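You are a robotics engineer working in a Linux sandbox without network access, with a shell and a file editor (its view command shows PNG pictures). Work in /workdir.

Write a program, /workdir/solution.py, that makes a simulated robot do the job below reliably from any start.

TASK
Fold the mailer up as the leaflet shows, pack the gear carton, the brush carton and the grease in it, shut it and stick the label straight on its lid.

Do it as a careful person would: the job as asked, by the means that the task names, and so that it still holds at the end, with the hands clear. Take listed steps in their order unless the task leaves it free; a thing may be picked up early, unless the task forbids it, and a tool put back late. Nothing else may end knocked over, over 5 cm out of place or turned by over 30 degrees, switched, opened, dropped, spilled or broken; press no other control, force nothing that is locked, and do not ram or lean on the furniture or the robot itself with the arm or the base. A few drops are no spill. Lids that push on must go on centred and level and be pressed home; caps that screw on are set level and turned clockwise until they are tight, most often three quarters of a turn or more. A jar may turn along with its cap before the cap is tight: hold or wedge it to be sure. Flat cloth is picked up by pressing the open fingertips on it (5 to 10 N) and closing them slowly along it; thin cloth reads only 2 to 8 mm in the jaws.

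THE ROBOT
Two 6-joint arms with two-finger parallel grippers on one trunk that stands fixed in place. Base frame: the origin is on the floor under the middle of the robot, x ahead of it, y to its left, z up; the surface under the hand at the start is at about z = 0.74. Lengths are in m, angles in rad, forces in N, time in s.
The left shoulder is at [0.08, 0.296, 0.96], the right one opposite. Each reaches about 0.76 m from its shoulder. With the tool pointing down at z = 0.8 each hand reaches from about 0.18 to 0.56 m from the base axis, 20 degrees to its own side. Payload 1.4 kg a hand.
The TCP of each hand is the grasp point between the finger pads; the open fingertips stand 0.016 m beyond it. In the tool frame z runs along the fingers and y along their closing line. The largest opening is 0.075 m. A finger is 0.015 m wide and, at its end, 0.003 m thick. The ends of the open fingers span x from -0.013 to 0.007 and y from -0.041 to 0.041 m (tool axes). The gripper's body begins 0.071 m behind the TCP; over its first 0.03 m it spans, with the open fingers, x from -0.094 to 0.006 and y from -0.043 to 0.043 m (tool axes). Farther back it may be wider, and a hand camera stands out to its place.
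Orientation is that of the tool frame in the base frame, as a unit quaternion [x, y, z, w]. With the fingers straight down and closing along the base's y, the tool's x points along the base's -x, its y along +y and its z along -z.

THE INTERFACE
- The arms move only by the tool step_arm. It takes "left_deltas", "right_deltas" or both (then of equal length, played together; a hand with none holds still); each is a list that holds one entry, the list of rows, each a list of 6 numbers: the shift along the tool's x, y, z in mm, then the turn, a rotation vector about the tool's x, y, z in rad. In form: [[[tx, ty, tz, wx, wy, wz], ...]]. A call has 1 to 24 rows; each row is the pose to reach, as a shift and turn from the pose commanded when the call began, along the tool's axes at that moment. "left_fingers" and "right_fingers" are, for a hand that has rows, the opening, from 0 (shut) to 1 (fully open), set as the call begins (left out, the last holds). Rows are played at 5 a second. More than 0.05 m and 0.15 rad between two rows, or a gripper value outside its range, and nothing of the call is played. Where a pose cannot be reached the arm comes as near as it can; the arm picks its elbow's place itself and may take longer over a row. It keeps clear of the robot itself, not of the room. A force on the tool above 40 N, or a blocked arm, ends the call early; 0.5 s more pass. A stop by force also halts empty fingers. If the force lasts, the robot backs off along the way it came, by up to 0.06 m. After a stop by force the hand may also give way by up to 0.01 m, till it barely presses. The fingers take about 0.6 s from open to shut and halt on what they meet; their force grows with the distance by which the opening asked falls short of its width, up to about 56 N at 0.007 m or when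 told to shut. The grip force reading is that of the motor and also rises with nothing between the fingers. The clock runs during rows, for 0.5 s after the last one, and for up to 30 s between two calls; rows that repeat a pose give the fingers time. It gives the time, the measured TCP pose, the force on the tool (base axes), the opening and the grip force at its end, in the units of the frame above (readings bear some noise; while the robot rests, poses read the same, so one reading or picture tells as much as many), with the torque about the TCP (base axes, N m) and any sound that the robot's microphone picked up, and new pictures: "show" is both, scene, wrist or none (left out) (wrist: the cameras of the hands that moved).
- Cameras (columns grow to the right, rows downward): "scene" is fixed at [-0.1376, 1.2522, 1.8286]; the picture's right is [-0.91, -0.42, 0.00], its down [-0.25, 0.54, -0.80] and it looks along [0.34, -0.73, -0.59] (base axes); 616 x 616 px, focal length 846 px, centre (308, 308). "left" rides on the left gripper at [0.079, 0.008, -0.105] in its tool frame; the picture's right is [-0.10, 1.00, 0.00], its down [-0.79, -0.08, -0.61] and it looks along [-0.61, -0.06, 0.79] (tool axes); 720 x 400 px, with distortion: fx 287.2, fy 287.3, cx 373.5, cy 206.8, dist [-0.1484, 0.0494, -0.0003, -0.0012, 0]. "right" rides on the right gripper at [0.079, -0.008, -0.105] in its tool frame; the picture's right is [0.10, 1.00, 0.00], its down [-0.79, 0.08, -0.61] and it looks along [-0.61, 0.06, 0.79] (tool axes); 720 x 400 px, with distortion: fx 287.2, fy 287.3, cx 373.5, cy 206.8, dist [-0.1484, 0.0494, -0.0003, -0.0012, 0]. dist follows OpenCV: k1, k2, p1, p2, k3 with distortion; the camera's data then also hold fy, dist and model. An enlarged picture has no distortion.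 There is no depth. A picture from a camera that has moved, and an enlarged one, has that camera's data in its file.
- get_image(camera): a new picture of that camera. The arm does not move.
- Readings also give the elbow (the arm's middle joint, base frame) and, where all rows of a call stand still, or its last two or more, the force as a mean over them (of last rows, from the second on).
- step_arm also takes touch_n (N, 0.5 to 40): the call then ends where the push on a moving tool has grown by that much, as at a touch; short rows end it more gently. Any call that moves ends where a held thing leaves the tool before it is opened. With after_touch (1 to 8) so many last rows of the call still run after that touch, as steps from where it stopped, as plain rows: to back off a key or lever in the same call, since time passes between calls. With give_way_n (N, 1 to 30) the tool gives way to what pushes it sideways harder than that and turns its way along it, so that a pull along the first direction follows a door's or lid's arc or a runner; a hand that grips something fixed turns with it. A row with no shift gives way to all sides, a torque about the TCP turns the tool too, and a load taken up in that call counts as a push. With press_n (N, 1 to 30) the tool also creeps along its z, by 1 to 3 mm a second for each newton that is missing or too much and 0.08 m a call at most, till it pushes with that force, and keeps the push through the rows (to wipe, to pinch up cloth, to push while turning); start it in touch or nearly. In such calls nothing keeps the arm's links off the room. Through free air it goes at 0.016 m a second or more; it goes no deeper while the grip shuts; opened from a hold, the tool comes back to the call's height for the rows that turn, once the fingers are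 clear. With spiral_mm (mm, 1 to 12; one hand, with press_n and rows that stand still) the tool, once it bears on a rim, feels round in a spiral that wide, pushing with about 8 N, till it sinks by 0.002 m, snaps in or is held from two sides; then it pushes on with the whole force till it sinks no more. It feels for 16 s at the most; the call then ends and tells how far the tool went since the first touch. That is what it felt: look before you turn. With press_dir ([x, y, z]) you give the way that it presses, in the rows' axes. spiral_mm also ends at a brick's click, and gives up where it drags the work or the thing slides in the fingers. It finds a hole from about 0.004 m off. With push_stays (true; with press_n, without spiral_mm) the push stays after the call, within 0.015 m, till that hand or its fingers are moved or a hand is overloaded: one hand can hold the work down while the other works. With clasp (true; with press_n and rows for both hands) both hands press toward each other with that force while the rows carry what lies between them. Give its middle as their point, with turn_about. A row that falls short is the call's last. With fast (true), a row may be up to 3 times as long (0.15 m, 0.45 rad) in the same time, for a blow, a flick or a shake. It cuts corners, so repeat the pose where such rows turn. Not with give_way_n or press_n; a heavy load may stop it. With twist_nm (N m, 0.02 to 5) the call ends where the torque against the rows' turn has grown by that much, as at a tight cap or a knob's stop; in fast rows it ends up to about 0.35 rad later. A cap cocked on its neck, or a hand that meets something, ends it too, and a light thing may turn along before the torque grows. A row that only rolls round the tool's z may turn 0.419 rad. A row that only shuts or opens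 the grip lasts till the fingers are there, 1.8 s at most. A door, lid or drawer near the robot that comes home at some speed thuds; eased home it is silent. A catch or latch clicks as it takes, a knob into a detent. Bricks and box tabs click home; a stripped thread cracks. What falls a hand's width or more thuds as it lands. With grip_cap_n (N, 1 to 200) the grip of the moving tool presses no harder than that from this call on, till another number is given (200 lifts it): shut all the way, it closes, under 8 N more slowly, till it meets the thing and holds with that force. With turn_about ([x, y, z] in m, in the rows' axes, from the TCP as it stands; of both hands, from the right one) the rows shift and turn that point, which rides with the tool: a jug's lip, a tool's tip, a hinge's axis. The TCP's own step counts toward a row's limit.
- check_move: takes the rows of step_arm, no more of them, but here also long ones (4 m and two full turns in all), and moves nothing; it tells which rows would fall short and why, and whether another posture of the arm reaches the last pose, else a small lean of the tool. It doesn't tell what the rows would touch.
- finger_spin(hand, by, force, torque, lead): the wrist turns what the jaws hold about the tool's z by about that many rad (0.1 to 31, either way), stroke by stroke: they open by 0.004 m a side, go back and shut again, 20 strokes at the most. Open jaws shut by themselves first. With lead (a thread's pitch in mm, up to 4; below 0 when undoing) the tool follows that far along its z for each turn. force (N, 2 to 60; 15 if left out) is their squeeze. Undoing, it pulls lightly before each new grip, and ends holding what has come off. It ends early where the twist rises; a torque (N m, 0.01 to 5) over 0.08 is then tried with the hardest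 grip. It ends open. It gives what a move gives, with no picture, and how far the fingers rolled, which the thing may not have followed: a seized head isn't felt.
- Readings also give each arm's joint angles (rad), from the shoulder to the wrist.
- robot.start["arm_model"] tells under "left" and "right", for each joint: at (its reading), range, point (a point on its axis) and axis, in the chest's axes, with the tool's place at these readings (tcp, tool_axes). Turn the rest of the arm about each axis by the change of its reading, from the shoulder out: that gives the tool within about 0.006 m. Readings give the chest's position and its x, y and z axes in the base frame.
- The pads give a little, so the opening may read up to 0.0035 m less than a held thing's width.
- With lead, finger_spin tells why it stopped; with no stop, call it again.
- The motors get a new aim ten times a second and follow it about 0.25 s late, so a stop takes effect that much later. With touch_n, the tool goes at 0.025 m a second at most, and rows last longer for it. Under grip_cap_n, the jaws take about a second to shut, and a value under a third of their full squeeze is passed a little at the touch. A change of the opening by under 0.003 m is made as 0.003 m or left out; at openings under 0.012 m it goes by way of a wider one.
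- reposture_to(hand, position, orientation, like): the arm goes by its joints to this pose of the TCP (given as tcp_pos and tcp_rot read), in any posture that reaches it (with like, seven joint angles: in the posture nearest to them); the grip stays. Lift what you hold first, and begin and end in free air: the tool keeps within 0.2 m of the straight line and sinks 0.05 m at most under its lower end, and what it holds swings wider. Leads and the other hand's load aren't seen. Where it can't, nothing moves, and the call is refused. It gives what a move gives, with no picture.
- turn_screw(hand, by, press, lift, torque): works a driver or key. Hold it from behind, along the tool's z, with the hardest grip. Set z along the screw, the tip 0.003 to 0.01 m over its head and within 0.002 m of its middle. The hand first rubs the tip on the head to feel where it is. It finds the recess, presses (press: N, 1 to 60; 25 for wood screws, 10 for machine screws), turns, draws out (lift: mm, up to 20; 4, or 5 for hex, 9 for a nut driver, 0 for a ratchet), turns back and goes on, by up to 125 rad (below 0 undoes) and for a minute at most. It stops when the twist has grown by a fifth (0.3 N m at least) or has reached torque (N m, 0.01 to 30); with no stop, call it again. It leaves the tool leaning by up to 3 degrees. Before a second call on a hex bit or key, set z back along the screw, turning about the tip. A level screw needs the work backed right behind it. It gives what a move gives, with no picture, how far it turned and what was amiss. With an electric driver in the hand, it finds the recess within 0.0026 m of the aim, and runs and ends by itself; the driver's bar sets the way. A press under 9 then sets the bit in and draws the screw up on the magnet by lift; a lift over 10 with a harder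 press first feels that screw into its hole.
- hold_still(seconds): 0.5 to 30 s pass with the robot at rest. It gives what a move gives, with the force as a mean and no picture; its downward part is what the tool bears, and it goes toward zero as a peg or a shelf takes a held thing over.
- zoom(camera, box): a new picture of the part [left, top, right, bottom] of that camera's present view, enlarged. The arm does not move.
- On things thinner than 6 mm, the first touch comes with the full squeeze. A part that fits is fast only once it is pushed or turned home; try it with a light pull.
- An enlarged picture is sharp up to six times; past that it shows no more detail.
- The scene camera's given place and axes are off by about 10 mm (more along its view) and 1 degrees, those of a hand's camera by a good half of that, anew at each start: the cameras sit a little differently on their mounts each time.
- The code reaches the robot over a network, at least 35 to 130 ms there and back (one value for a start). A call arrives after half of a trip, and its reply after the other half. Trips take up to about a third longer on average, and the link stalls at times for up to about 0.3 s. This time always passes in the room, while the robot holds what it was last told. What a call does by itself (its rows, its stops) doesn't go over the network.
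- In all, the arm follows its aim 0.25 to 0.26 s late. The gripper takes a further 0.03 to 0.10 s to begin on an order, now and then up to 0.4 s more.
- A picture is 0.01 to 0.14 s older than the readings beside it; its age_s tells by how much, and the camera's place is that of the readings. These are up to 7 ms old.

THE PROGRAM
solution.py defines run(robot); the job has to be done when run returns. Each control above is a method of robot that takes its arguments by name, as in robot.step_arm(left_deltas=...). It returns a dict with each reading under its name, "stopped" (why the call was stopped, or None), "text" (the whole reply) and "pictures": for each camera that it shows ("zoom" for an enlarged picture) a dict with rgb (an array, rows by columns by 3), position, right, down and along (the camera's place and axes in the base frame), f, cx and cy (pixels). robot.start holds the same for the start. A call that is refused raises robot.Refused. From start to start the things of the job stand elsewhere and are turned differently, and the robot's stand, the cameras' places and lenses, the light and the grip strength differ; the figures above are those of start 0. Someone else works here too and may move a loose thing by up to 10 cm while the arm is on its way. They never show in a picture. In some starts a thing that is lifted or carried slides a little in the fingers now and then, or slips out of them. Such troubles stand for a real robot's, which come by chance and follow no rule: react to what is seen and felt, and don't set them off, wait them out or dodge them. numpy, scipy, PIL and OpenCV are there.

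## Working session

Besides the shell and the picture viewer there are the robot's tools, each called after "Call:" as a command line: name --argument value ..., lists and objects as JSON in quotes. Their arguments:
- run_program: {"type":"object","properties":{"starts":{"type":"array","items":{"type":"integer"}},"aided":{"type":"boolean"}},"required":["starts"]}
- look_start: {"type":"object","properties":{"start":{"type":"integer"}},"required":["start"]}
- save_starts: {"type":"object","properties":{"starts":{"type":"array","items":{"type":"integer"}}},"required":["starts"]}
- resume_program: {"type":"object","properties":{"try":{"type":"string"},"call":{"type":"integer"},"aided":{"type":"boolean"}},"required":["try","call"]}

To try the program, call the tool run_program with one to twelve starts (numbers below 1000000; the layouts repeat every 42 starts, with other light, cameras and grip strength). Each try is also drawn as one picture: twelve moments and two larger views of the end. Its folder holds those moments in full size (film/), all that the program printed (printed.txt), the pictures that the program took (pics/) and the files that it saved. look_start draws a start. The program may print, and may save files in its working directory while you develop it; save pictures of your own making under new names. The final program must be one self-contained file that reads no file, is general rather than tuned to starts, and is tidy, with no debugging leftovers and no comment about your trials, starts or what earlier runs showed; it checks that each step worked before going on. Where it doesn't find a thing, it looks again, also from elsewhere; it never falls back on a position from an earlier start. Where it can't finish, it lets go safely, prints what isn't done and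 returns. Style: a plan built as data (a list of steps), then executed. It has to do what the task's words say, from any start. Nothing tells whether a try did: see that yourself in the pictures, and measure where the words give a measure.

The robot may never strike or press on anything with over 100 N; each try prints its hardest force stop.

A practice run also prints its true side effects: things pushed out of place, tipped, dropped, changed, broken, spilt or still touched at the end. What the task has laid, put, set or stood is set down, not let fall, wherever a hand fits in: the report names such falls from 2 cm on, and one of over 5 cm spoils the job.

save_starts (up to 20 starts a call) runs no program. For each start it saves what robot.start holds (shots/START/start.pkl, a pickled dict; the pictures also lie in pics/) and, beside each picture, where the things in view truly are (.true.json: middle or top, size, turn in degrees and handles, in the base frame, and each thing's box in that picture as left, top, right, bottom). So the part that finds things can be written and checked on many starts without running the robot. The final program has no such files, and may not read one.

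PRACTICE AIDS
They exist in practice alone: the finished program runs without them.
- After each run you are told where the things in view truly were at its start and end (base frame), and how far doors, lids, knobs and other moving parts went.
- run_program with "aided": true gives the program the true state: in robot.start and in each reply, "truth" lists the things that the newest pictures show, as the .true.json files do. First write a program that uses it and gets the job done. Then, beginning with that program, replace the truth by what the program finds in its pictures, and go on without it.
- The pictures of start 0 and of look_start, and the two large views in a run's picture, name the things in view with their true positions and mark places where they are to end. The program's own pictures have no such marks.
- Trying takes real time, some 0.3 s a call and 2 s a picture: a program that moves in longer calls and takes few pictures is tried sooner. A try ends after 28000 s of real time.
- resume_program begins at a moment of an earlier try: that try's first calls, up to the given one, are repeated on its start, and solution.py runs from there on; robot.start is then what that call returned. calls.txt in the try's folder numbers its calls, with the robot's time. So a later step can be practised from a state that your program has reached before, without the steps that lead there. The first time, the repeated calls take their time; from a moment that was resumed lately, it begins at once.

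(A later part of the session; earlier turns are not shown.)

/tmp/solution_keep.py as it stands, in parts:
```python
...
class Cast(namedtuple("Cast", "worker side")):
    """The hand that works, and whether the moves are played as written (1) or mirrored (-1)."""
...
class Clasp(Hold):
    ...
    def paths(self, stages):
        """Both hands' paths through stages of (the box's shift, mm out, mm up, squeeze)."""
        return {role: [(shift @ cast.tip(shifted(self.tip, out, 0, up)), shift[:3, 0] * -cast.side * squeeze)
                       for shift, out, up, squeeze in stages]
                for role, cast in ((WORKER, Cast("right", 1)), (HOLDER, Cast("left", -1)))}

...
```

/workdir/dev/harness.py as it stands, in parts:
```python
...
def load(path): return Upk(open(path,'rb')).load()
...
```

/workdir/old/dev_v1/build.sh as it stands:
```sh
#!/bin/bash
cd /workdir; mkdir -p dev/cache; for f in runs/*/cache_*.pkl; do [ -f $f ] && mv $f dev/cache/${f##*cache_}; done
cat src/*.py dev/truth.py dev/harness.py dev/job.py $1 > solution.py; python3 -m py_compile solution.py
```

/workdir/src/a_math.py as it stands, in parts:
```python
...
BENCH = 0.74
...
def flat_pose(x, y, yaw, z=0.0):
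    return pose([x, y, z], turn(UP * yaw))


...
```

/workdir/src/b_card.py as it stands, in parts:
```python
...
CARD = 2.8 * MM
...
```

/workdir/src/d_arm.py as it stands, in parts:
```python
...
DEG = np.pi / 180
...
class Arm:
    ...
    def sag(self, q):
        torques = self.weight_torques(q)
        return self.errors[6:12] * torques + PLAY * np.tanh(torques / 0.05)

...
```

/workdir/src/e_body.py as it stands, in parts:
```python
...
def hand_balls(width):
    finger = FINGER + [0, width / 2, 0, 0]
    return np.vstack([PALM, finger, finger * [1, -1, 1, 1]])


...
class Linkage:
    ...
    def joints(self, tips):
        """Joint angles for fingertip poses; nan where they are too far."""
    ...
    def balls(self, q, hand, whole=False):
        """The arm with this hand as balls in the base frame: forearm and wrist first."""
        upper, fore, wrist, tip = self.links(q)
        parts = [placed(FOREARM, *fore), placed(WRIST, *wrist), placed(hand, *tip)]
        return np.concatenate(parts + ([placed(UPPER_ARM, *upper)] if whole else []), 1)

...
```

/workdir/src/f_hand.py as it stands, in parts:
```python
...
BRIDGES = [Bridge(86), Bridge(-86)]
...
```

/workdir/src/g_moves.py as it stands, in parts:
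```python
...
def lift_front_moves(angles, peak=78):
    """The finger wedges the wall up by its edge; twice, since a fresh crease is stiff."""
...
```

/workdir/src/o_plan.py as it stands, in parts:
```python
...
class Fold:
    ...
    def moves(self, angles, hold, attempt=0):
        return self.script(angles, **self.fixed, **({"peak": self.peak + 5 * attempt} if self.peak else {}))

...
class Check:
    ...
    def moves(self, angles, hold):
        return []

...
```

```bash
cd /workdir; cat src/e_body.py src/hh_grasp.py; cat /tmp/f36.py /tmp/p.py; ls runs | tail -30
```

```text
# ---------------------------------------------------------------- the arms' bulk, for many postures at once
# Link axes are those of the level posture: x along the link, y to the left, z up. Balls are (x, y, z, radius) in mm.

LEVEL = np.array([0, 0, np.pi / 2, 0, np.pi / 2, 0])
LEAST_ELBOW = 0.55
LEVEL_TOOL = np.array([[0.0, 0, 1], [0, 1, 0], [-1, 0, 0]])
FOREARM = np.array([(0, y, 0, 42) for y in (-12, 12)] + [(x, 0, 60, 42) for x in (30, 80, 130)]
                   + [(175, 0, 60, 40), (210, 0, 60, 36)] + [(245, y, 60, 35) for y in (-12, 12)]) * MM
WRIST = np.array([(35, 0, 40, 28), (74, 0, 50, 31), (74, 0, 75, 31), (74, 0, 0, 33)]) * MM
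PALM = np.array([(-44, 0, z, 32) for z in (-130, -157)]
                + [(x, y, -100, 17) for x in (-82, -56, -30, -4) for y in (-31, 0, 31)]
                + [(82, 0, -122, 22), (20, 0, -133, 10), (45, 0, -133, 10)]) * MM
FINGER = np.array([(0, 0, -4, 4), (-10, 0, -14, 5), (3, 0, -14, 5), (-26, 2, -30, 7), (-12, 2, -30, 7), (2, 2, -30, 7),
                   (-42, 5, -48, 10), (-20, 5, -48, 10), (0, 5, -48, 10),
                   (-82, 10, -72, 14), (-56, 10, -70, 14), (-30, 10, -70, 14), (-4, 10, -70, 14)]) * MM
UPPER_ARM = np.array([(0, 0, z, 40) for z in np.linspace(-40, 220, 6)]) * MM
ARM_BALLS = len(FOREARM) + len(WRIST)


def turns(axis, angles):
    """Rotation matrices about one of the three axes."""
    out = np.zeros(np.shape(angles) + (3, 3))
    i, j = (axis + 1) % 3, (axis + 2) % 3
    out[..., axis, axis] = 1
    out[..., i, i] = out[..., j, j] = np.cos(angles)
    out[..., j, i] = np.sin(angles)
    out[..., i, j] = -out[..., j, i]
    return out


def flat_poses(places):
    """Box frames on the bench from rows of x, y and heading."""
    places = np.asarray(places, float)
    out = np.zeros(places.shape[:-1] + (4, 4))
    out[..., :3, :3], out[..., :2, 3], out[..., 2:, 3] = turns(2, places[..., 2]), places[..., :2], (BENCH + CARD / 2, 1)
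    return out


def hand_balls(width):
    finger = FINGER + [0, width / 2, 0, 0]
    return np.vstack([PALM, finger, finger * [1, -1, 1, 1]])


def placed(balls, origin, axes):
    """Balls of a link in the base frame, for many poses of the link."""
    out = np.empty((len(origin), len(balls), 4), np.float32)
    out[..., :3], out[..., 3] = balls[:, :3] @ axes.swapaxes(1, 2) + origin[:, None], balls[:, 3]
    return out


class Linkage:
    """An arm's kinematics in closed form. Places in the arm's upright plane are complex: out + i up.
    Stray is how far the arm as a whole stands off its place."""
    stray = np.eye(4)

    def __init__(self, chain):
        tool, points, axes = chain.forward(LEVEL)
        self.signs = np.round([axes[0, 2], 1, 1, 1, axes[4, 2], axes[5, 0]])
        self.foot, self.low, self.high = points[0, :2], chain.low.copy(), chain.high
        self.low[2] = LEAST_ELBOW
        plane = points[:, 0] - self.foot[0] + 1j * points[:, 2]
        self.shoulder, self.upper, self.fore = plane[1], plane[2] - plane[1], plane[3] - plane[2]
        self.neck = plane[4].real - plane[3].real
        self.wrist = apply(inverse(tool @ TIP), [points[4, 0], points[5, 1], points[5, 2]])

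    def joints(self, tips):
        """Joint angles for fingertip poses; nan where they are too far."""
        tips = inverse(self.stray) @ tips
        wrist = tips[:, :3, :3] @ self.wrist + tips[:, :3, 3]
        out = wrist[:, :2] - self.foot
        swing = np.arctan2(out[:, 1], out[:, 0])
        rest = turns(2, -swing) @ tips[:, :3, :3] @ LEVEL_TOOL.T
        dip = wrap(np.arctan2(-rest[:, 2, 0], rest[:, 0, 0]) - 1) + 1
        goal = np.hypot(*out.T) + 1j * wrist[:, 2] - self.neck * np.exp(-1j * dip) - self.shoulder
        cosine = (abs(goal) ** 2 - abs(self.upper) ** 2 - abs(self.fore) ** 2) / (2 * abs(self.upper * self.fore))
        elbow = np.arccos(np.where(abs(cosine) < 0.96, cosine, np.nan)) + np.angle(self.fore / self.upper)
        lift = np.angle(self.upper + self.fore * np.exp(-1j * elbow)) - np.angle(goal)
        return LEVEL + self.signs * np.c_[swing, lift, elbow, dip - lift - elbow, np.arcsin(rest[:, 1, 0].clip(-1, 1)),
                                          np.arctan2(-rest[:, 1, 2], rest[:, 1, 1])]

    def links(self, q):
        """Origins and axes of the upper arm, forearm, wrist and fingertips."""
        swing, lift, elbow, bend, tilt, roll = ((q - LEVEL) * self.signs).T
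        plane = turns(2, swing)
        dips = np.cumsum([lift, elbow, bend], 0)
        steps = [self.shoulder + 0 * lift] + [link * np.exp(-1j * dip) for link, dip in zip((self.upper, self.fore, self.neck), dips)]
        origins = [plane[:, :, 0] * at.real[:, None] + np.c_[np.tile(self.foot, (len(q), 1)), at.imag]
                   for at in np.cumsum(steps, 0)]
        axes = [plane @ turns(1, dip) for dip in dips]
        axes.append(axes[2] @ turns(2, tilt) @ turns(0, roll) @ LEVEL_TOOL)
        origins[3] = origins[3] - axes[3] @ self.wrist
        return [(apply(self.stray, origin), self.stray[:3, :3] @ rotation) for origin, rotation in zip(origins, axes)]

    def tips(self, q):
        out = np.tile(np.eye(4), (len(q), 1, 1))
        out[:, :3, 3], out[:, :3, :3] = self.links(q)[3]
        return out

    def balls(self, q, hand, whole=False):
        """The arm with this hand as balls in the base frame: forearm and wrist first."""
        upper, fore, wrist, tip = self.links(q)
        parts = [placed(FOREARM, *fore), placed(WRIST, *wrist), placed(hand, *tip)]
        return np.concatenate(parts + ([placed(UPPER_ARM, *upper)] if whole else []), 1)

    def leeway(self, q):
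        return np.nan_to_num(np.minimum(q - self.low, self.high - q).min(-1), nan=-1.0)


class Block:
    """A box-shaped obstacle."""

    def __init__(self, frame, low, high):
        self.frame, self.half = frame @ pose((np.array(low) + high) / 2), (np.array(high) - low) / 2

    @property
    def top(self):
        return self.frame[2, 3] + np.abs(self.frame[2, :3]) @ self.half

    def distances(self, points):
        """Signed distances of points, given as three rows."""
        back = inverse(self.frame).astype(np.float32)
        out = np.abs(back[:3, :3] @ points + back[:3, 3:]) - self.half.astype(np.float32)[:, None]
        inside = np.minimum(out.max(0), 0)
        np.maximum(out, 0, out=out)
        return np.sqrt(np.einsum("ij,ij->j", out, out)) + inside


def least_gaps(blocks, balls):
    """For each set of balls, the least gap to these blocks."""
    points = np.ascontiguousarray(balls[..., :3].reshape(-1, 3).T, np.float32)
    least = np.ones(points.shape[1], np.float32)
    for block in blocks:
        np.minimum(least, block.distances(points), out=least)
    return (least.reshape(balls.shape[:2]) - balls[..., 3]).min(1)


def ball_gaps(a, b):
    """For each pair of sets of balls, the least gap between them."""
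    squares = (a[..., :3] ** 2).sum(-1)[:, :, None] + (b[..., :3] ** 2).sum(-1)[:, None] - 2 * a[..., :3] @ b[..., :3].swapaxes(1, 2)
    return (np.sqrt(np.abs(squares)) - a[:, :, None, 3] - b[:, None, :, 3]).min((1, 2))


def balls_hide(balls, eyes, points):
    """For each eye with its set of balls, which points lie behind a ball."""
    rays, centres = points - eyes[:, None], balls[..., :3] - eyes[:, None]
    lengths = (rays ** 2).sum(-1)[..., None]
    along = rays @ centres.swapaxes(1, 2)
    share = (along / lengths).clip(0, 1)
    return ((centres ** 2).sum(-1)[:, None] - 2 * share * along + share ** 2 * lengths < balls[:, None, :, 3] ** 2).any(-1)


TRUNK = [Block(np.eye(4), (-0.1, -0.43, 0.795), (0.17, 0.43, 0.853)),
         Block(np.eye(4), (-0.09, -0.05, 0.85), (0.03, 0.05, 1.8)),
         Block(np.eye(4), (0.0, 0.245, 0.85), (0.125, 0.355, 1.02)),
         Block(np.eye(4), (0.0, -0.355, 0.85), (0.125, -0.245, 1.02))]


# ---------------------------------------------------------------- gripping the items and the label

PACKER, LABELLER, PACK_PITCH = "left", "right", 20
Grasp = namedtuple("Grasp", "hand tip width skew")
Pinch = namedtuple("Pinch", "cast slope skew")


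def item_grasps(hand, size, packing):
    """Grasps in an item's frame. To go into the box, a carton is gripped by its ends.
    The jaws may come at its sides askew: it turns square to them as they shut."""
    facings = range(0, 360, 30) if size[0] == size[1] else (90, 270) if packing else (0, 90, 180, 270)
    leans = [(PACK_PITCH, 0)] if packing else [(-20, 0), (5, 0), (20, 0), (35, 0), (45, 0), (45, 10), (45, -10)]
    return [Grasp(hand, pose(UP * (5 + pitch / 15 + abs(roll) / 5) * MM, hand_axes(facing - 90, pitch, -roll)),
                  size[int(facing % 180 != 90)], flat_pose(0, 0, skew * DEG))
            for facing in facings for pitch, roll in leans
            for skew in ((0,) if size[0] == size[1] or facing % 180 else (0, -25, 25))]


def grasp_margins(room, name, grasp, places, boxes, angles):
    """The margins of a grasp for each of these places of the item and each of these poses of the mailer."""
    margins = np.ones((len(places), len(boxes)))
    others = [item.block for other, item in room.items.items() if other != name]
    card = [block for block in card_blocks(angles) if block.top > 0.008]
    for rise in (0, 70):
        q, leeway = room.postures(grasp.hand, raised(places @ grasp.tip, rise))
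        margins = np.minimum(margins, leeway[:, None])
        alive = margins.max(1) > 0
        if alive.any():
            balls = room.arms[grasp.hand].linkage.balls(q[alive], hand_balls(opening_for(grasp.width)))
            local = np.repeat(balls[:, None, 4:], len(boxes), 1)
            local[..., :3] = (local[..., :3] - boxes[:, None, :3, 3]) @ boxes[:, :3, :3]
            to_card = least_gaps(card, local.reshape(-1, *local.shape[2:])).reshape(-1, len(boxes))
            to_room = np.minimum(room.gaps(balls), 2 * least_gaps(others, balls))
            margins[alive] = np.minimum(np.minimum(margins[alive], to_card), to_room[:, None])
    return margins


def packing_margins(room, name, places, boxes, angles):
    return np.max([grasp_margins(room, name, grasp, places, boxes, angles)
                   for grasp in item_grasps(PACKER, room.items[name].size, True)], 0)


def picking_margin(room, name, grasp):
    return grasp_margins(room, name, grasp, (room.items[name].frame @ grasp.skew)[None], room.box[None], room.angles)[0, 0]


def side_place(room, name, box, angles, sweeps):
    """A grasp, and a place to take an item to that is clear of the sweeps (rehearsals with poses of the mailer)
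    and from which it can be packed with the mailer at this pose and these angles."""
    item = room.items[name]
    grid = np.mgrid[room.edge + 0.06:0.66:0.025, -0.05:0.6:0.025, 0:np.pi:np.pi / 8].reshape(3, -1).T
    places = pose(-UP * CARD / 2) @ flat_poses(grid[grid[:, 0] > 0.23])
    margins = packing_margins(room, name, places, box[None], angles)[:, 0]
    for other, thing in room.items.items():
        if other != name:
            margins = np.minimum(margins, np.linalg.norm(places[:, :2, 3] - thing.frame[:2, 3], axis=1) - 0.085)
    places, margins = places[margins > 0], margins[margins > 0]
    for rehearsal, boxes in sweeps:
        for local in np.linalg.inv(places) @ boxes[:, None]:
            margins = np.minimum(margins, rehearsal.footprint_margins(Thing(np.eye(4), item.size), local))
    places, margins, best = places[margins > 0], margins[margins > 0], (np.inf, None, None)
    distances = np.linalg.norm(places[:, :2, 3] - item.frame[:2, 3], axis=1)
    for grasp in [grasp for hand in HANDS for grasp in item_grasps(hand, item.size, False)]:
        picking = picking_margin(room, name, grasp)
        if picking > 0 and len(places):
            putting = grasp_margins(room, name, grasp, places, room.box[None], room.angles)[:, 0]
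            oddness = abs(heading(grasp.skew)) + 3 * abs(grasp.tip[2, 1]) + max(0.0, grasp.tip[2, 0])
            costs = penalty(picking) + penalty(np.minimum(margins, putting)) + 0.3 * distances + oddness
            best = min(best, (costs.min(), grasp, places[costs.argmin()]), key=lambda way: way[0])
    if best[1] is None:
        raise Failed(f"the {name} can't be gripped where it lies")
    return best[1:]


def label_pinch_for(room):
    """The flattest and straightest pinch with which the hand gets at the label."""
    bare = copy(room)
    bare.feeder = None

    def cost(pinch):
        margin = Rehearsal(pinch.cast.moves(take_label_moves(pinch.slope, pinch.skew))).margins(bare, room.label[None])[0]
        return 4 * penalty(margin) + ((pinch.slope - 40) / 20) ** 2 + (pinch.skew / 40) ** 2 + 0.05 * (pinch.cast.side < 0)

    return min((Pinch(Cast(LABELLER, side), slope, skew) for side in (1, -1) for slope in (40, 50, 60, 70)
                for skew in range(-30, 31, 15)), key=cost)
exec(open('/workdir/dev/fitt.py').read().split("if __name__")[0])
R=[r for r in load_all(['090_start36']) if r['n']>=238]
ims=[]
for r in R[:8]:
    S=[Sighting(view_of(v),b,d) for v,b,d in zip(r['views'],r['vballs'],r['doubts'])]
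    for s in S: s.balls=s.balls+[0,0,0,0.002]
    for back in (r['angles']['back'],32):
        f=MailerFit(S,r['box'],{**r['angles'],'back':back},r['creases'],set(r['locked']),rocked=True)
        print(r['n'],r['creases'],round(f.score),round(f.agreement,2),f.sound,{k:round(f.angles[k]) for k in('front','back','lid')},err(r,f).round(1),twist(inverse(f.flat@f.lean)@f.box).round(3))
    if len(ims)<4: ims+=show(r,f,None)[:2]
sheet(ims,2,'/tmp/m.png',420)
import re
def sub(f,a,b):
    s=open(f).read(); assert s.count(a)==1,(f,a,s.count(a)); open(f,'w').write(s.replace(a,b))
def cut(f,a,z,b):
    s=open(f).read(); i=s.index(a); j=s.index(z,i+1) if z else len(s); open(f,'w').write(s[:i]+b+s[j:])
089_start21
089_start25
089_start29
089_start4
089_start8
089_start9
090_start20
090_start36
090_start58
090_start60
090_start61
090_start64
090_start66
090_start69
090_start70
090_start73
090_start75
090_start77
091_start101
091_start109
091_start116
091_start120
091_start121
091_start123
091_start124
091_start87
091_start88
091_start92
091_start93
091_start96
```

```bash
cd /workdir; cat dev/fitt.py; cat dev/build.sh; cat dev/harness.py 2>/dev/null | head -220; ls dev
```

```text
exec(open('/workdir/dev/data.py').read())
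import time
def short(k): return ''.join(w[0] for w in k.split()) if ' ' in k else k
def sightings(r):
    balls=np.vstack(list(r['balls'].values())).astype(float)
    return [Sighting(view_of(v),balls,1.0 if v['camera'] not in r['holders'] or len(r['views'])==2 else 2.5) for v in r['views']]
def err(r,f):
    D=inverse(r['tbox'])@f.flat; return np.r_[D[:2,3]*1e3,heading(D)/DEG]
def load_all(runs): return [r for run in runs for r in records(run) if r['kind']=='measure']
def show(r,f,path='/tmp/m.png'):
    ims=[]
    for s,o in zip(f.sightings,f.offsets):
        k=2; im=cv2.resize(s.view.rgb,None,fx=k,fy=k,interpolation=cv2.INTER_CUBIC)
        e=s.edges(f.box@nudge(o),panel_stack(f.angles),np.ones(len(EDGE_PANELS),bool)); _,_,vote=s.match(e,3)
        for u,v,ol in zip(e.pixels,vote,e.outline): cv2.circle(im,tuple(int(x) for x in (u+.5)*k),3 if ol else 2,(0,255,255) if v>0.05 else (255,0,0) if v<-0.05 else (255,255,0),-1)
        ims.append(im)
    if path: sheet(ims,3,path,400)
    return ims
def locked(r):
    a=r['tangles']; return [f'{s} {p}' for s in HANDS if a.get(s+' inner',0)>90 and a.get(s+' top',0)>76 for p in('outer','top','inner')]
def fit(r,mode,S=None):
    S=S or sightings(r); box,angles=r['box'],dict(r['angles']); rng=np.random.default_rng(r['n']); L=locked(r)
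    angles.update({k:r['tangles'].get(k,90) for k in L})
    if mode=='wrong':
        for k in r['creases']:
            if k not in L: angles[k]=0 if r['tangles'].get(k,0)>45 else 90
        box=box@flat_pose(*rng.normal(size=2)*0.003,rng.normal()*DEG)
    if mode=='moved':
        a=rng.uniform(0,7); d=rng.uniform(0.015,0.1); box=box@flat_pose(d*np.cos(a),d*np.sin(a),rng.uniform(-20,20)*DEG)
    f=MailerFit(S,box,angles,r['creases'],L); f.first=f.agreement
    if f.agreement<0.68 or f.score<60: f=max([f]+[MailerFit(S,b,angles,r['creases'],L) for b in likely_places(S,box,angles)],key=lambda f:f.score); f.first=-1
    return f
def job(a):
    r,mode=a; t0=time.time(); f=fit(r,mode); e=err(r,f); seen={NAMES[k] for v in r['views'] for k in v['truth'] if k in NAMES}
    bad=' '.join(f'{short(k)}{"*"*(k in r["creases"])}={a:.0f}({r["tangles"][k]:.0f})' for k,a in f.angles.items() if k in seen and abs(a-r['tangles'][k])>(4 if k in('back','lid') else 7 if 'top' not in k and 'inner' not in k else 20))
    sup=min([f.support[k] for k in r['creases'] if 'top' not in k and 'inner' not in k]+[99]) if len(r['creases'])<5 else 99
    return dict(e=e,t=time.time()-t0,score=f.score,ag=f.agreement,sup=sup,text=f"{r['run'][-2:]} {r['n']} {e.round(1)} sc {f.score:.0f} ag {f.agreement:.2f} sup {sup:.0f} {'reloc' if f.first<0 else ''} {bad}",bad=bad)
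if __name__=='__main__':
    from multiprocessing import Pool
    mode=sys.argv[1]; R=load_all(sys.argv[2:])
    if mode=='wrong': R=[r for r in R if r['creases']]
    if mode=='moved': R=[r for r in R if not r['holders']][::2]
    O=Pool(2).map(job,[(r,mode) for r in R],1); E=np.array([o['e'] for o in O])
    for o in O:
        if o['bad'] or np.abs(o['e']*[1,1,3]).max()>3.5 or o["ag"]<0.68 or o['sup']<6: print(o['text'])
    print(len(O),'rms',np.sqrt((E**2).mean(0)),'time',np.mean([o['t'] for o in O]).round(2),'score',np.percentile([o['score'] for o in O],[0,5,50]),'ag',np.percentile([o['ag'] for o in O],[0,5,50]))
#!/bin/bash
# usage: dev/build.sh ['python settings'] [file]
cd /workdir; for f in runs/*/cache_*.pkl; do [ -f $f ] && mv $f dev/cache/${f##*cache_}; done
cat src/*.py dev/truth.py dev/harness.py $2 > solution.py; echo "$1" >> solution.py; python3 -m py_compile solution.py

import sys,types,time,io,traceback,hashlib
SINGLES=['FLOOR_PIN','FLAP_PIN','WALL_PINCH','TUCK_PINCH','BACKSTOP','CLASP','NO_PUSH','NO_LOAD']
def _singles(): return {**{n:globals()[n] for n in SINGLES},'B0':BRIDGES[0],'B1':BRIDGES[1]}
class Pk(pickle.Pickler):
    def persistent_id(s,o):
        if isinstance(o,Spy): return 'spy'
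        if isinstance(o,(type,types.FunctionType)) and globals().get(o.__name__) is o: return 'g:'+o.__name__
        for n,v in s.singles.items():
            if v is o: return n
class Upk(pickle.Unpickler):
    def persistent_load(s,k): return globals().get('SPY') if k=='spy' else globals()[k[2:]] if k[:2]=='g:' else _singles()[k]
def dump(o,path):
    with open(path,'wb') as f: p=Pk(f); p.singles=_singles(); p.dump(o)
def load(path): return Upk(open(path,'rb')).load()
def say(*a):
    with open('log.txt','a') as f: print(*a,file=f)
def short(k): return ''.join(w[0] for w in k.split()) if ' ' in k else k
def fmt(v,d=0): return '['+' '.join(f'{x:.{d}f}' for x in v)+']'
class Spy:
    def __init__(s,robot,n=0):
        s._r=robot; s.n=n; s.start=robot.start; s.Refused=robot.Refused; s.truth={}; s.pics=0; s.seen(robot.start)
    def seen(s,r):
        s.now={t['name']:t for t in r.get('truth',[])}; s.truth.update(s.now); s.t=r.get('t',getattr(s,'t',0))
    def __getattr__(s,name):
        def call(**kw):
            if time.time()-T0>REAL_LIMIT: raise KeyboardInterrupt
            r=getattr(s._r,name)(**kw); s.n+=1; s.seen(r); s.pics+=name in('zoom','get_image')
            if r.get('stopped'): say('   !!',s.n,r['stopped'][:90])
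            for line in r['text'].split('\n'):
                if 'sound' in line or 'heard' in line or 'click' in line or 'thud' in line or 'reach' in line: say('   >>',s.n,line[:120])
            return r
        return call
    def angles(s): return {NAMES[k]:t['now'] for k,t in s.truth.items() if k in NAMES}
def tbox(job,th=None):
    th=SPY.truth if th is None else th
    if 'mailer' not in th: return None
    keep={n:t for n,t in SPY.now.items() if n=='mailer' or NAMES.get(n) in('front','back','left outer','right outer')}
    T=true_box(keep) if len(keep)>=3 and 'mailer' in keep else flat_pose(*th['mailer']['centre'][:2],th['mailer']['yaw']*DEG,0.7414)
    T=getattr(job,'gauge',np.eye(4))@T; T[2,3]=BENCH+CARD/2; return T
def pos(T): return fmt([T[0,3]*1e3,T[1,3]*1e3,wrap(heading(T)+np.pi/2)/DEG])
def off(A,B): D=inverse(A)@B; return fmt(np.r_[D[:2,3]*1e3,heading(D)/DEG],1)
def wrap_method(cls,name,before=None,after=None):
    old=getattr(cls,name)
    def new(s,*a,**k):
        if before: before(s,*a,**k)
        r=old(s,*a,**k)
        if after: after(s,r,*a,**k)
        return r
    setattr(cls,name,new)
_rs=Arm.resync
def rs(a):
    if hasattr(a,'q_aim') and sys._getframe(1).f_code.co_name=='fly': say('   desync',a.name,fmt((a.q-a.q_aim)*1e3))
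    _rs(a)
Arm.resync=rs
def tag_view(rig,view,*a,**k): view.call=SPY.n; view.truth=dict(SPY.now)
wrap_method(Rig,'look',after=tag_view); wrap_method(Rig,'zoom',after=tag_view)
EXPECT={}
def angle_text(a,ref=None):
    return ' '.join(f'{short(k)}={v:.0f}' for k,v in a.items() if abs(v-EXPECT.get(k,0))>1.5)
def log_verify(job,name,move,tip,push):
    if 'DRY' in globals(): return
    a=job.rig.arms[name]; B=job.room.box; t=''
    if SPY.now:
        now={NAMES[k]:v['now'] for k,v in SPY.now.items() if k in NAMES}; t=angle_text(now); EXPECT.update({k:v for k,v in now.items() if abs(v-EXPECT.get(k,0))>1.5})
        if 'mailer' in SPY.now: t+=' box'+off(B,tbox(job))+(f" tilt {SPY.now['mailer'].get('tilt')}" if SPY.now['mailer'].get('tilt') else '')
    say('     .',SPY.n,name[0].upper(),fmt(apply(inverse(B),a.tip[:3,3])*1e3+[0,0,1.4]),'m'+fmt(B[:3,:3].T@(a.aim-a.tip)[:3,3]*1e3),'F'+fmt(B[:3,:3].T@a.force),f'w{a.width*1e3:.1f}',t)
wrap_method(Job,'verify',before=log_verify)
def record(job,kind,views,**more):
    if 'DRY' in globals(): return
    rec=dict(kind=kind,n=SPY.n,views=[dict(call=v.call,camera=v.camera,frame=v.frame,truth=v.truth) for v in views],box=job.room.box,angles=dict(job.room.angles),
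        balls={h:job.pilot.bulk(h)[0] for h in HANDS},tips={h:a.tip for h,a in job.rig.arms.items()},widths={h:a.width for h,a in job.rig.arms.items()},
        tbox=tbox(job),tangles=SPY.angles(),gauge=getattr(job,'gauge',None),holders=job.holders,phase=PHASE[0],items={k:v.frame for k,v in job.room.items.items()},label=job.room.label,**more)
    with open('records.pkl','ab') as f: pickle.dump(rec,f)
PHASE=['']
_measure=Job.measure
class FakeFit:
    def unseen(s,c): return []
def measure(job,sightings,creases=()):
    if 'DRY' in globals(): return FakeFit()
    views=[s.view for s in sightings]
    record(job,'measure',views,creases=list(creases),locked=set(job.locked),vballs=[s.balls for s in sightings],doubts=[s.doubt for s in sightings]); before=job.room.box
    t0=time.process_time(); fit=_measure(job,sightings,creases); text=f'{time.process_time()-t0:.1f}s '
    text+=f'sc {fit.score:.0f} ag {fit.agreement:.2f} '+''.join(f'?{short(k)} ' for k in fit.unseen(creases)) if fit else 'UNSOUND '
    if SPY.truth:
        ta=SPY.angles(); text+='err'+off(tbox(job),job.room.box)+' '+' '.join(f'{short(k)}={v:.0f}({ta[k]:.0f})' for k,v in job.room.angles.items() if k in ta and (abs(v-ta[k])>4 or k in creases))
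    else: text+=' '.join(f'{short(k)}={v:.0f}' for k,v in job.room.angles.items() if k in creases)
    say('   measure',[v.call for v in views],pos(job.room.box),'moved'+off(before,job.room.box),text)
    return fit
Job.measure=measure
def log_locate(job,r,item):
    t=SPY.truth.get(item); say('   located',item,item in job.packed,t and hasattr(job,'gauge') and fmt(apply(inverse(tbox(job)),apply(job.gauge,t['centre']))*1e3),t and t.get('tilt'))
wrap_method(Job,'locate',after=log_locate)
_sol=Stick.seen_on_lid
def sol(job):
    r=_sol(job); say('   on lid',None if r is None else off(np.eye(4),r),SPY.n); return r
Stick.seen_on_lid=staticmethod(sol)
def describe(grip): return f"{grip.cast.worker[0].upper()}{grip.cast.side:+d} {type(grip.hold).__name__ if grip.hold else '-'}"
def log_route(f,r):
    say(f'   route {time.process_time()-f.t0:.1f}s from',pos(f.job.room.box))
    for ph,st in list(zip(f.plan,f.stops))[:ROUTE_LINES[0]]: say('       ',ph.title[:30].ljust(30),describe(st.grip),pos(st.box),f'{st.rehearsal.margins(f.job.room,st.box[None])[0]*1e3:.0f}',[describe(l.grip)+f' {len(l.boxes)}' for l in st.legs] or '')
    ROUTE_LINES[0]=3
ROUTE_LINES=[20]
wrap_method(Foreman,'route',before=lambda f:setattr(f,'t0',time.process_time()),after=log_route)
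def checkpoint(f):
    title=f.plan[0].title
    if title!=PHASE[0]:
        PHASE[0]=title; say(f'## {title} | call {SPY.n} t {SPY.t:.0f} pics {SPY.pics} cpu {time.process_time():.0f} real {time.time()-T0:.0f}')
        if STOP_AT and title.startswith(STOP_AT): raise KeyboardInterrupt
        if 'DRY' not in globals() and SAVE:
            for st in f.stops:
                for r in [st.rehearsal]+[l.rehearsal for l in st.legs]: r.fields={}
            rp=f.job.rig.reply; f.job.rig.reply=None; dump((f.job,f.stops,len(f.plan),SPY.n,SPY.truth),f'ck_{SPY.n}.pkl'); f.job.rig.reply=rp
wrap_method(Foreman,'arrive',before=checkpoint)
wrap_method(Job,'take',before=lambda j,g:g!=j.grip and g.hold and say('  take',describe(g),SPY.n))
wrap_method(Job,'carry',before=lambda j,l:say('  carry to',pos(l.boxes[-1]),SPY.n))
wrap_method(Job,'set_aside',before=lambda j,n,*a:say('  set aside',n,SPY.n),after=lambda j,r,n,*a:say('  put at',pos(j.room.items[n].frame)))
wrap_method(Job,'feel',after=lambda j,r,*a:say('   felt',fmt(r[:3,3]*1e3,1),SPY.n))
_jf=Arm.joints_for
def jf(s,tip,near):
    q,m=_jf(s,tip,near)
    if m<0.03: say('   reach',s.name,round(m,3),fmt(q,2),'near',fmt(near,2),'ideal',fmt(s.linkage.joints(tip[None])[0],2),'err',fmt(s.errors[:6],2))
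    return q,m
Arm.joints_for=jf
wrap_method(Job,'let_go',before=lambda j:say('  let go',SPY.n))
def log_notice(j,r,name,view):
    t=view.truth.get(name); T=j.room.label@pose([0,0.04,0]) if name=='label' and r else j.room.items[name].frame if r else None
    say('   notice',name,view.call,r and pos(T),off(j.gauge@flat_pose(*t['centre'][:2],t['yaw']*DEG),T) if r and t and hasattr(j,'gauge') else '')
wrap_method(Job,'notice',after=log_notice)
for c_ in(Fold,Pack,Stick): wrap_method(c_,'perform',before=lambda s,j,g,a:say('  do',getattr(getattr(s,'script',None),'__name__',getattr(s,'item','label')),getattr(s,'fixed','') or '',describe(g),'try',a,SPY.n))
_print=print
def print(*a,**k):
    if 'file' in k: return _print(*a,**k)
    say('!!!!',*a); _print(str(a[0])[:120]); SETBACKS[0]-=1
    if SETBACKS[0]<=0: raise KeyboardInterrupt
_get_ready=get_ready
def get_ready(job):
    if RESUME: return
    key=hashlib.md5(np.array(SPY.start['pictures']['scene']['position']).tobytes()).hexdigest()[:8]+'.pkl' if CACHE else ''
    if CACHE and os.path.exists('/workdir/dev/cache/'+key):
        old=load('/workdir/dev/cache/'+key)
        for h,a in job.rig.arms.items(): a.mount=old.rig.arms[h].mount; a.set_errors(old.rig.arms[h].errors); a.resync()
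        job.survey.__dict__.update({**old.survey.__dict__,'arms':job.rig.arms}); job.room.__dict__.update({**old.room.__dict__,'arms':job.rig.arms})
        job.pilot.ceiling=BENCH+0.06
        for h in HANDS: job.park(h)
        job.pilot.ceiling=BENCH; job.look('scene')
    else:
        _get_ready(job)
        if CACHE: rp=job.rig.reply; job.rig.reply=None; dump(job,'cache_'+key); job.rig.reply=rp
    if SPY.truth: job.gauge=job.room.box@inverse(true_box(SPY.truth)); say('gauge',off(true_box(SPY.truth),job.room.box))
    r=job.room; say('edge',round(r.edge,3),'leaflet',pos(r.leaflet.frame),r.leaflet.size.round(2),'pinch',label_pinch_for(r))
_run=run; _Job=Job; _Foreman=Foreman; RESUME=None; STOP_AT=None; SAVE=True; CK=None
def find_ck(st):
    import glob
    for f in sorted(glob.glob('/workdir/runs/*/ck_*.pkl'),reverse=True):
        n=f.split('ck_')[1][:-4]; c=os.path.dirname(f)+'/calls.txt'
        t=[float(l.split()[1]) for l in open(c) if l.split()[0]==n] if os.path.exists(c) else []
        if t and abs(t[0]-st['t'])<0.11:
            r=load(f); job=r[0]; say('resumed',f)
            for s in('left','right'):
                if s+' outer' in job.locked: job.locked|={s+' front ear',s+' back ear'}; job.room.angles={**job.room.angles,s+' front ear':90,s+' back ear':90}
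            return r
    raise Exception('no checkpoint at t=%s'%st['t'])
def run(robot):
    global SPY,T0,RESUME
    SPY=Spy(robot); T0=time.time()
    if robot.start['t']>0:
        job,stops,count,SPY.n,truth=RESUME=find_ck(robot.start); SPY.truth={**truth,**SPY.truth}; job.rig.reply=robot.start
        for a in job.rig.arms.values(): a.set_errors(a.errors); a.unsure=False
        job.packing_cast=getattr(job,'packing_cast',None)
        for r in [r for st in stops for r in [st.rehearsal]+[l.rehearsal for l in st.legs]]: r.shots=[s if len(s)==5 else (s[0],{n:NO_PUSH for n in s[0]})+tuple(s[1:]) for s in r.shots]
        for h,a in job.rig.arms.items(): assert np.abs(a.read[:3,3]-robot.start[h+'_tcp_pos']).max()<0.002 or 'text' in robot.start,'wrong call'
        _Job.__new__=staticmethod(lambda cls,*a:job); _Job.__init__=lambda s,r:None
        def init(s,job,plan): s.job,s.plan,s.stops=job,list(plan)[-count:],(stops if KEEP_ROUTE else [])
        _Foreman.__init__=init
    try: _run(SPY)
    except KeyboardInterrupt: pass
    except Exception: say(traceback.format_exc()); raise
    finally: say(f'## end call {SPY.n} t {SPY.t:.0f} pics {SPY.pics} cpu {time.process_time():.0f} real {time.time()-T0:.0f}')
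KEEP_ROUTE=True; CACHE=False; REAL_LIMIT=1e9; SETBACKS=[99]
base0.py
bot1.py
build.sh
cache
cal1.pkl
calx.pkl
coll.pkl
coll.py
coll2.pkl
coll3.pkl
data.py
dry.py
e1.py
e1_old.py
e2.py
e3.py
e4.py
e_tilt.py
feas.py
fitt.py
frames.pkl
geo.py
harness.py
job.py
k0.py
kin.py
l.sh
last.sh
lay.py
leaf.pkl
lib.py
lib0.py
lk.sh
mont.py
outl.py
rect.py
rooms.py
survey.py
t1.py
t10.py
t12.py
t13.py
t14.py
t15.py
t16.py
t17.py
t18.py
t19.py
t2.py
t20.py
t21.py
t22.py
t23.py
t3.py
t30.py
t31.py
t32.py
t33.py
t4.py
t40.py
t41.py
t42.py
t5.py
t50.py
t51.py
t6.py
t7.py
t8.py
t9.py
tops.py
truth.py
vis0.py
x_label.py
x_lock.py
x_lock2.py
x_oldtuck.py
x_tuck.py
```

```bash
cd /workdir; grep -n '^##\|^!!!!' runs/091_start123/log.txt | head -30; grep -n -B25 -A6 'would meet' runs/091_start123/log.txt | cut -c1-260 | head -70
```

```text
7:## lift the front wall | call 77 t 164 pics 34 cpu 14 real 175
46:!!!! Setback at 'lift the front wall': the right hand fell short of its path
63:!!!! Setback at 'lift the front wall': the right hand fell short of its path
82:!!!! Setback at 'lift the front wall': the right hand fell short of its path
101:!!!! Setback at 'lift the front wall': the right hand fell short of its path
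102:!!!! Stopped because the right hand fell short of its path. Not done: lift the front wall, lift the back wall, raise the front wall, raise the back wall, turn in the right ears, turn in the left ears, roll and lock the left wall, roll and lock the right wall, pack the three items, turn in the lid's right wing, turn in the lid's left wing, lower the lid, tuck the flap in, press the lid home, stick the label on.
107:## end call 192 t 443 pics 53 cpu 76 real 717
20-        lower the lid                  L-1 - [391 -60 33] 24 ['R+1 WallPinch 5']
21-        tuck the flap in               R+1 Backstop [391 -60 33] 26 
22-        press the lid home             L-1 - [391 -60 33] 26 
23-        stick the label on             R+1 - [391 -60 33] 12 
24-  take R-1 Bridge 77
25-   measure [79, 80] [451 159 -80] moved[-0.1 0.9 0.1] 0.1s sc 176 ag 0.99 err[-0.1 0.8 0.1] 
26-     . 81 L [-92 1 15] m[0 -1 -2] F[-0 0 -1] w47.4  box[0.1 -0.8 -0.1]
27-     . 82 L [-93 1 11] m[1 -1 -3] F[-0 0 -1] w47.4  box[0.1 -0.8 -0.1]
28-   felt [0.7 0.1 0.0] 85
29-     . 86 L [-92 -1 4] m[-0 1 2] F[-0 -0 -5] w34.0  box[0.3 -0.9 -0.2]
30-     . 87 L [-92 -2 4] m[0 2 0] F[-0 -0 0] w34.0  box[0.3 -1.1 -0.3]
31-  carry to [471 60 -35] 87
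32-     . 88 L [-66 35 5] m[-1 1 -1] F[0 0 0] w34.0  box[-1.2 99.2 44.8]
33-     . 89 L [-93 -1 5] m[1 1 -1] F[0 -0 0] w34.0  box[-1.2 -1.5 -0.2]
34-   measure [92, 93, 94] [470 62 -35] moved[-1.7 -2.4 -0.2] 0.3s sc 263 ag 0.97 err[-0.6 -0.7 0.2] 
35-  take R+1 Bridge 94
36-     . 95 L [-91 2 4] m[1 0 -1] F[0 -0 0] w50.0  box[0.6 0.7 -0.2]
37-     . 96 L [-92 2 74] m[2 0 -0] F[0 -0 0] w50.0  box[0.6 0.7 -0.2]
38-   measure [100, 101] [471 60 -35] moved[1.5 1.7 -0.3] 0.2s sc 208 ag 0.99 err[0.8 1.0 -0.1] 
39-     . 102 L [92 0 14] m[-0 -1 -1] F[0 0 -1] w48.5  box[-0.8 -1.0 0.1]
40-     . 103 L [92 0 10] m[-0 -1 -2] F[0 0 -1] w48.5  box[-0.8 -1.0 0.1]
41-   felt [-0.4 -0.6 0.0] 106
42-     . 107 L [91 -0 4] m[1 0 1] F[-0 -0 -4] w34.2  box[-1.7 -0.4 0.4]
43-     . 108 L [91 0 4] m[1 -0 -0] F[0 -0 -0] w34.2  box[-1.6 -0.5 0.4]
44-  do lift_front_moves  R+1 Bridge try 0 108
45:   >> 110 right hand out of reach, approached as far as the arm can: row 18 (row 18: the arm would meet the other arm; short by 0.
46-!!!! Setback at 'lift the front wall': the right hand fell short of its path
47-  let go 110
48:   >> 112 right hand out of reach, approached as far as the arm can: row 1 (row 1: the arm would meet the other arm; short by 0.01
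49:   >> 113 right hand out of reach, approached as far as the arm can: row 1 (row 1: the arm would meet the other arm; short by 0.01
50:   >> 114 right hand out of reach, approached as far as the arm can: row 1 (row 1: the arm would meet the other arm; short by 0.01
51-     . 118 L [92 -1 4] m[-0 1 -0] F[-0 -0 0] w50.2  box[-1.1 -0.2 0.5]
52-     . 119 L [92 -0 72] m[0 0 1] F[-0 -0 0] w50.2  box[-1.1 -0.2 0.5]
53-   measure [121, 122] [471 61 -35] moved[-1.0 -0.4 0.4] 0.5s sc 265 ag 0.98 err[0.1 -0.2 -0.1] front=1(0)
54-  take R+1 Bridge 122
55-   measure [124, 125] [471 61 -35] moved[-0.5 0.6 -0.0] 0.2s sc 207 ag 0.99 err[-0.5 0.4 -0.1] 
56-     . 126 L [92 -0 14] m[-0 0 -1] F[-0 -0 -0] w47.8  box[0.5 -0.4 0.1]
57-     . 127 L [92 -0 10] m[-0 -0 -2] F[-0 -0 -0] w47.8  box[0.5 -0.4 0.1]
58-   felt [-1.3 -1.8 0.0] 132
59-     . 133 L [92 -0 4] m[0 0 1] F[-0 -0 -4] w34.2  box[-1.6 -0.3 0.0]
60-     . 134 L [91 0 4] m[0 -0 -0] F[0 -0 0] w34.2  box[-1.6 -0.3 0.0]
61-  do lift_front_moves  R+1 Bridge try 0 134
62:   >> 136 right hand out of reach, approached as far as the arm can: row 18 (row 18: the arm would meet the other arm; short by 0.
63-!!!! Setback at 'lift the front wall': the right hand fell short of its path
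64-  let go 136
65:   >> 137 right hand out of reach, approached as far as the arm can: row 1 (row 1: the arm would meet the other arm; short by 0.01
66:   >> 138 right hand out of reach, approached as far as the arm can: row 1 (row 1: the arm would meet the other arm; short by 0.01
67:   >> 139 right hand out of reach, approached as far as the arm can: row 1 (row 1: the arm would meet the other arm; short by 0.01
68:   >> 140 right hand out of reach, approached as far as the arm can: row 1 (row 1: the arm would meet the other arm; short by 0.01
69-   desync right [-33 -23 80 -45 -41 -8]
70-     . 144 L [92 -3 4] m[0 3 -1] F[0 0 -0] w50.0  box[-1.0 -0.1 0.4]
71-     . 145 L [92 0 73] m[-0 -0 0] F[-0 -0 0] w50.2  box[-1.0 -0.1 0.4]
72-   measure [147, 148] [471 59 -35] moved[-0.5 0.2 0.3] 0.5s sc 263 ag 0.98 err[0.5 0.3 -0.2] front=1(0)
73-  take R+1 Bridge 148
74-   measure [150, 151] [471 60 -35] moved[-0.9 0.4 0.0] 0.2s sc 207 ag 0.99 err[-0.4 0.7 -0.2] 
75-     . 152 L [92 0 14] m[-0 -0 -1] F[0 -0 -0] w47.8  box[0.4 -0.7 0.2]
76-     . 153 L [92 0 10] m[-0 -1 -2] F[0 -0 -0] w47.8  box[0.4 -0.7 0.2]
77-   felt [-0.4 -0.6 0.0] 156
78-     . 157 L [92 0 4] m[0 -0 1] F[-0 -0 -4] w34.2  box[-0.6 -0.2 0.2]
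79-     . 158 L [92 -0 4] m[0 0 -0] F[0 -0 0] w34.2  box[-0.4 -0.6 0.3]
80-  do lift_front_moves  R+1 Bridge try 0 158
81:   >> 160 right hand out of reach, approached as far as the arm can: row 14 (row 14: the arm would meet the other arm; short by 0.
82-!!!! Setback at 'lift the front wall': the right hand fell short of its path
83-  let go 160
84:   >> 161 right hand out of reach, approached as far as the arm can: row 1 (row 1: the arm would meet the other arm; short by 0.01
85:   >> 162 right hand out of reach, approached as far as the arm can: row 1 (row 1: the arm would meet the other arm; short by 0.01
86:   >> 163 right hand out of reach, approached as far as the arm can: row 1 (row 1: the arm would meet the other arm; short by 0.01
87:   >> 164 right hand out of reach, approached as far as the arm can: row 1 (row 1: the arm would meet the other arm; short by 0.01
88-   desync right [-3 -25 78 -54 -37 18]
89-     . 169 L [93 -2 4] m[-1 2 -1] F[-0 -0 0] w50.0  box[-0.1 0.4 0.7]
```

```bash
cd /workdir; ls runs/091_start123 | head -30; sed -n 105,116p runs/091_start123/calls.txt | cut -c1-420; cat /tmp/body.py; cat dev/data.py
```

```text
calls.txt
ck_77.pkl
film
film.png
log.txt
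pics
printed.txt
records.pkl
solution.py
105 248.2 s step_arm
106 250.5 s step_arm
107 252.9 s step_arm
108 254.1 s step_arm
109 259.8 s step_arm
110 264.0 s step_arm
111 265.2 s step_arm
112 266.1 s step_arm
113 266.9 s step_arm
114 267.7 s step_arm
115 272.1 s step_arm
116 276.1 s step_arm
import glob,sys
exec(''.join(open(f).read() for f in sorted(glob.glob('/workdir/src/*.py'))))
exec(open('/workdir/dev/truth.py').read()); exec(open('/workdir/dev/harness.py').read())
print=_print
def report(job,name,tip,width=0):
    a=job.rig.arms[name]; q=a.linkage.joints(tip[None]); b=a.linkage.balls(q,hand_balls(width))[0]
    g=np.array([blk.distances(b[:,:3].T)-b[:,3] for blk in TRUNK]); k=np.unravel_index(g[:,2:].argmin(),g[:,2:].shape)
    # as the robot reads it
    qr=q[0]-a.errors[:6]-a.sag(q[0]); L=copy(a.linkage); L.stray=np.eye(4); br=L.balls(qr[None],hand_balls(width))[0]
    gr=np.array([blk.distances(br[:,:3].T)-br[:,3] for blk in TRUNK]); kr=np.unravel_index(gr[:,2:].argmin(),gr[:,2:].shape)
    print(name,'q',q[0].round(2),'gap',round(g[:,2:].min()*1e3,1),'block',k[0],'ball',k[1]+2,(b[k[1]+2]*1e3).round(),'| read',round(gr[:,2:].min()*1e3,1),kr[0],kr[1]+2,(br[kr[1]+2]*1e3).round(),'err',a.errors[:6].round(3))
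job,stops,*_=load('/workdir/runs/090_start36/ck_153.pkl'); job.room.box=flat_pose(0.326,0.107,(37-90)*DEG,BENCH+CARD/2)
for m in Cast('right',1).moves(front_moves({**job.room.angles,'front':29}))[:2]:
    for tip,_ in m.paths['right']: report(job,'right',job.room.box@tip)
print()
job,stops,*_=load(sorted(glob.glob('/workdir/runs/090_start60/ck_6*.pkl'))[-1]); job.room.box=flat_pose(0.376,0.049,(41-90)*DEG,BENCH+CARD/2)
for m in Cast('left',-1).moves(CLASP.leave({})):
    for tip,_ in m.paths['left']: report(job,'left',job.room.box@tip)
exec(open('/workdir/dev/lib.py').read())
import glob,json,pickle
from PIL import Image
def records(run):
    d=f'/workdir/runs/{run}'; out=[]
    calls=[int(l.split()[0]) for l in open(d+'/calls.txt') if l.split()[-1] in('get_image','zoom')]
    files=sorted([f for f in glob.glob(d+'/pics/*.png') if not os.path.basename(f).startswith('000')],key=lambda f:int(os.path.basename(f).split('_')[0]))
    fn=dict(zip(calls[-len(files):],files))
    with open(d+'/records.pkl','rb') as f:
        try:
            while 1:
                r=pickle.load(f); r['run']=run
                for v in r['views']: v['file']=fn[v['call']]
                out.append(r)
        except EOFError: pass
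    return out
def view_of(v):
    p=json.load(open(v['file'][:-4]+'.json')); p['rgb']=np.array(Image.open(v['file']).convert('RGB')); w=View(p); w.frame=v['frame']; w.camera=v['camera']; return w
def overlay(view,box,angles,colour=(0,255,255),img=None,k=1):
    img=cv2.resize(view.rgb,None,fx=k,fy=k,interpolation=cv2.INTER_CUBIC) if img is None else img
    fr={n:box@f for n,f in panel_frames(angles).items()}
    for n,(*_,o) in PANELS.items():
        p,_=_edge_samples(o,2.5); P=apply(fr[n],np.c_[p*MM,0*p[:,0]]); P=P[~card_hides(fr,view.frame[:3,3],P,2*MM)]
        for u in view.project(P):
            if np.isfinite(u).all(): cv2.circle(img,(int((u[0]+.5)*k),int((u[1]+.5)*k)),0,colour,-1)
    return img
def sheet(imgs,cols,path,h=400):
    imgs=[cv2.resize(i,None,fx=h/i.shape[0],fy=h/i.shape[0],interpolation=cv2.INTER_AREA) if i.shape[0]!=h else i for i in imgs]
    rows=[np.hstack(imgs[i:i+cols]) for i in range(0,len(imgs),cols)]; w=max(r.shape[1] for r in rows)
    Image.fromarray(np.vstack([np.pad(r,((0,0),(0,w-r.shape[1]),(0,0))) for r in rows])).save(path)
```

```bash
cd /workdir; cat > /tmp/two.py <<'E'
import glob,sys
exec(''.join(open(f).read() for f in sorted(glob.glob('/workdir/src/*.py'))))
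exec(open('/workdir/dev/truth.py').read()); exec(open('/workdir/dev/harness.py').read())
print=_print
def bl(job,name,tip,width,read):
    a=job.rig.arms[name]; q=a.linkage.joints(tip[None]); h=hand_balls(width)
    if read: return a.read_linkage.balls(q-a.errors[:6]-a.sag(q[0]),h,whole=True)[0],q[0]
    return a.linkage.balls(q,h,whole=True)[0],q[0]
def rep(job,L,R,wl,wr):
    for read in (0,1):
        (a,qa),(b,qb)=bl(job,'left',L,wl,read),bl(job,'right',R,wr,read)
        d=np.linalg.norm(a[:,None,:3]-b[None,:,:3],axis=2)-a[:,None,3]-b[None,:,3]; k=np.unravel_index(d.argmin(),d.shape)
        print('read' if read else 'real',round(d.min()*1e3,1),k,(a[k[0]]*1e3).round(),(b[k[1]]*1e3).round(),end=' | ')
    print(qa.round(2),qb.round(2))
if __name__=='__main__':
  job,stops,*_=load('/workdir/runs/091_start123/ck_77.pkl'); B=flat_pose(0.471,0.060,(-35-90)*DEG,BENCH+CARD/2)
  print([a.errors[:6].round(3) for a in job.rig.arms.values()],[a.linkage.stray[:3,3].round(4) for a in job.rig.arms.values()])
  for m in Cast('right',1).moves(lift_front_moves(job.room.angles))[:6]:
    for tip,_ in m.paths.get('right',[])[::2]: rep(job,B@BRIDGES[0].tip,B@tip,0.034,0)
E
python3 /tmp/two.py; grep -n "would meet" runs/091_start123/log.txt | cut -c1-250 | head -3; grep -l "meet the other" runs/0[789]*/log.txt
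```

```text
[array([-0.  ,  0.  , -0.  , -0.04, -0.04, -0.06]), array([-0.01,  0.01, -0.  , -0.01, -0.03,  0.01])] [array([ 0.,  0., -0.]), array([ 0.01,  0.  , -0.  ])]
real -11.1 (np.int64(61), np.int64(9)) [ 227.  183. 1068.   40.] [ 221.  141. 1030.   28.] | read -15.4 (np.int64(60), np.int64(11)) [ 198.  207. 1043.   40.] [ 237.  185. 1011.   31.] | [ 0.59  1.06  1.14  0.96  1.01 -1.6 ] [ 1.22  0.72  1.55  0.52  2.26 -0.03]
real 50.3 (np.int64(60), np.int64(9)) [ 189.  208. 1042.   40.] [220. 141. 950.  28.] | read 44.0 (np.int64(60), np.int64(9)) [ 198.  207. 1043.   40.] [220. 142. 954.  28.] | [ 0.59  1.06  1.14  0.96  1.01 -1.6 ] [ 1.22  0.89  1.61  0.29  2.26 -0.03]
real 55.9 (np.int64(0), np.int64(5)) [ 252.  152. 1089.   42.] [ 206.   39. 1024.   40.] | read 56.1 (np.int64(0), np.int64(5)) [ 260.  150. 1090.   42.] [ 208.   39. 1028.   40.] | [ 0.59  1.06  1.14  0.96  1.01 -1.6 ] [ 1.15  0.86  1.67  0.21  2.24 -0.1 ]
real 54.7 (np.int64(0), np.int64(5)) [ 252.  152. 1089.   42.] [ 208.   37. 1031.   40.] | read 55.0 (np.int64(0), np.int64(5)) [ 260.  150. 1090.   42.] [ 209.   36. 1034.   40.] | [ 0.59  1.06  1.14  0.96  1.01 -1.6 ] [ 1.15  0.84  1.67  0.22  2.23 -0.11]
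real 53.1 (np.int64(0), np.int64(6)) [ 252.  152. 1089.   42.] [ 222.   49. 1013.   36.] | read 49.0 (np.int64(61), np.int64(9)) [ 235.  182. 1069.   40.] [254. 115. 974.  28.] | [ 0.59  1.06  1.14  0.96  1.01 -1.6 ] [ 1.13  0.81  1.68  0.23  2.23 -0.13]
real 42.4 (np.int64(55), np.int64(30)) [416.  28. 805.  14.] [366.  56. 785.   4.] | read 37.8 (np.int64(55), np.int64(30)) [415.  31. 807.  14.] [368.  56. 791.   4.] | [ 0.59  1.06  1.14  0.96  1.01 -1.6 ] [ 1.1   0.78  1.69  0.23  2.22 -0.16]
real 31.1 (np.int64(55), np.int64(30)) [416.  28. 805.  14.] [374.  50. 790.   4.] | read 26.4 (np.int64(55), np.int64(30)) [415.  31. 807.  14.] [377.  50. 796.   4.] | [ 0.59  1.06  1.14  0.96  1.01 -1.6 ] [ 1.08  0.77  1.7   0.22  2.21 -0.19]
45:   >> 110 right hand out of reach, approached as far as the arm can: row 18 (row 18: the arm would meet the other arm; short by 0.
48:   >> 112 right hand out of reach, approached as far as the arm can: row 1 (row 1: the arm would meet the other arm; short by 0.01
49:   >> 113 right hand out of reach, approached as far as the arm can: row 1 (row 1: the arm would meet the other arm; short by 0.01
runs/070_start11/log.txt
runs/077_start15/log.txt
runs/077_start32/log.txt
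runs/088_start1/log.txt
runs/091_start120/log.txt
runs/091_start123/log.txt
```

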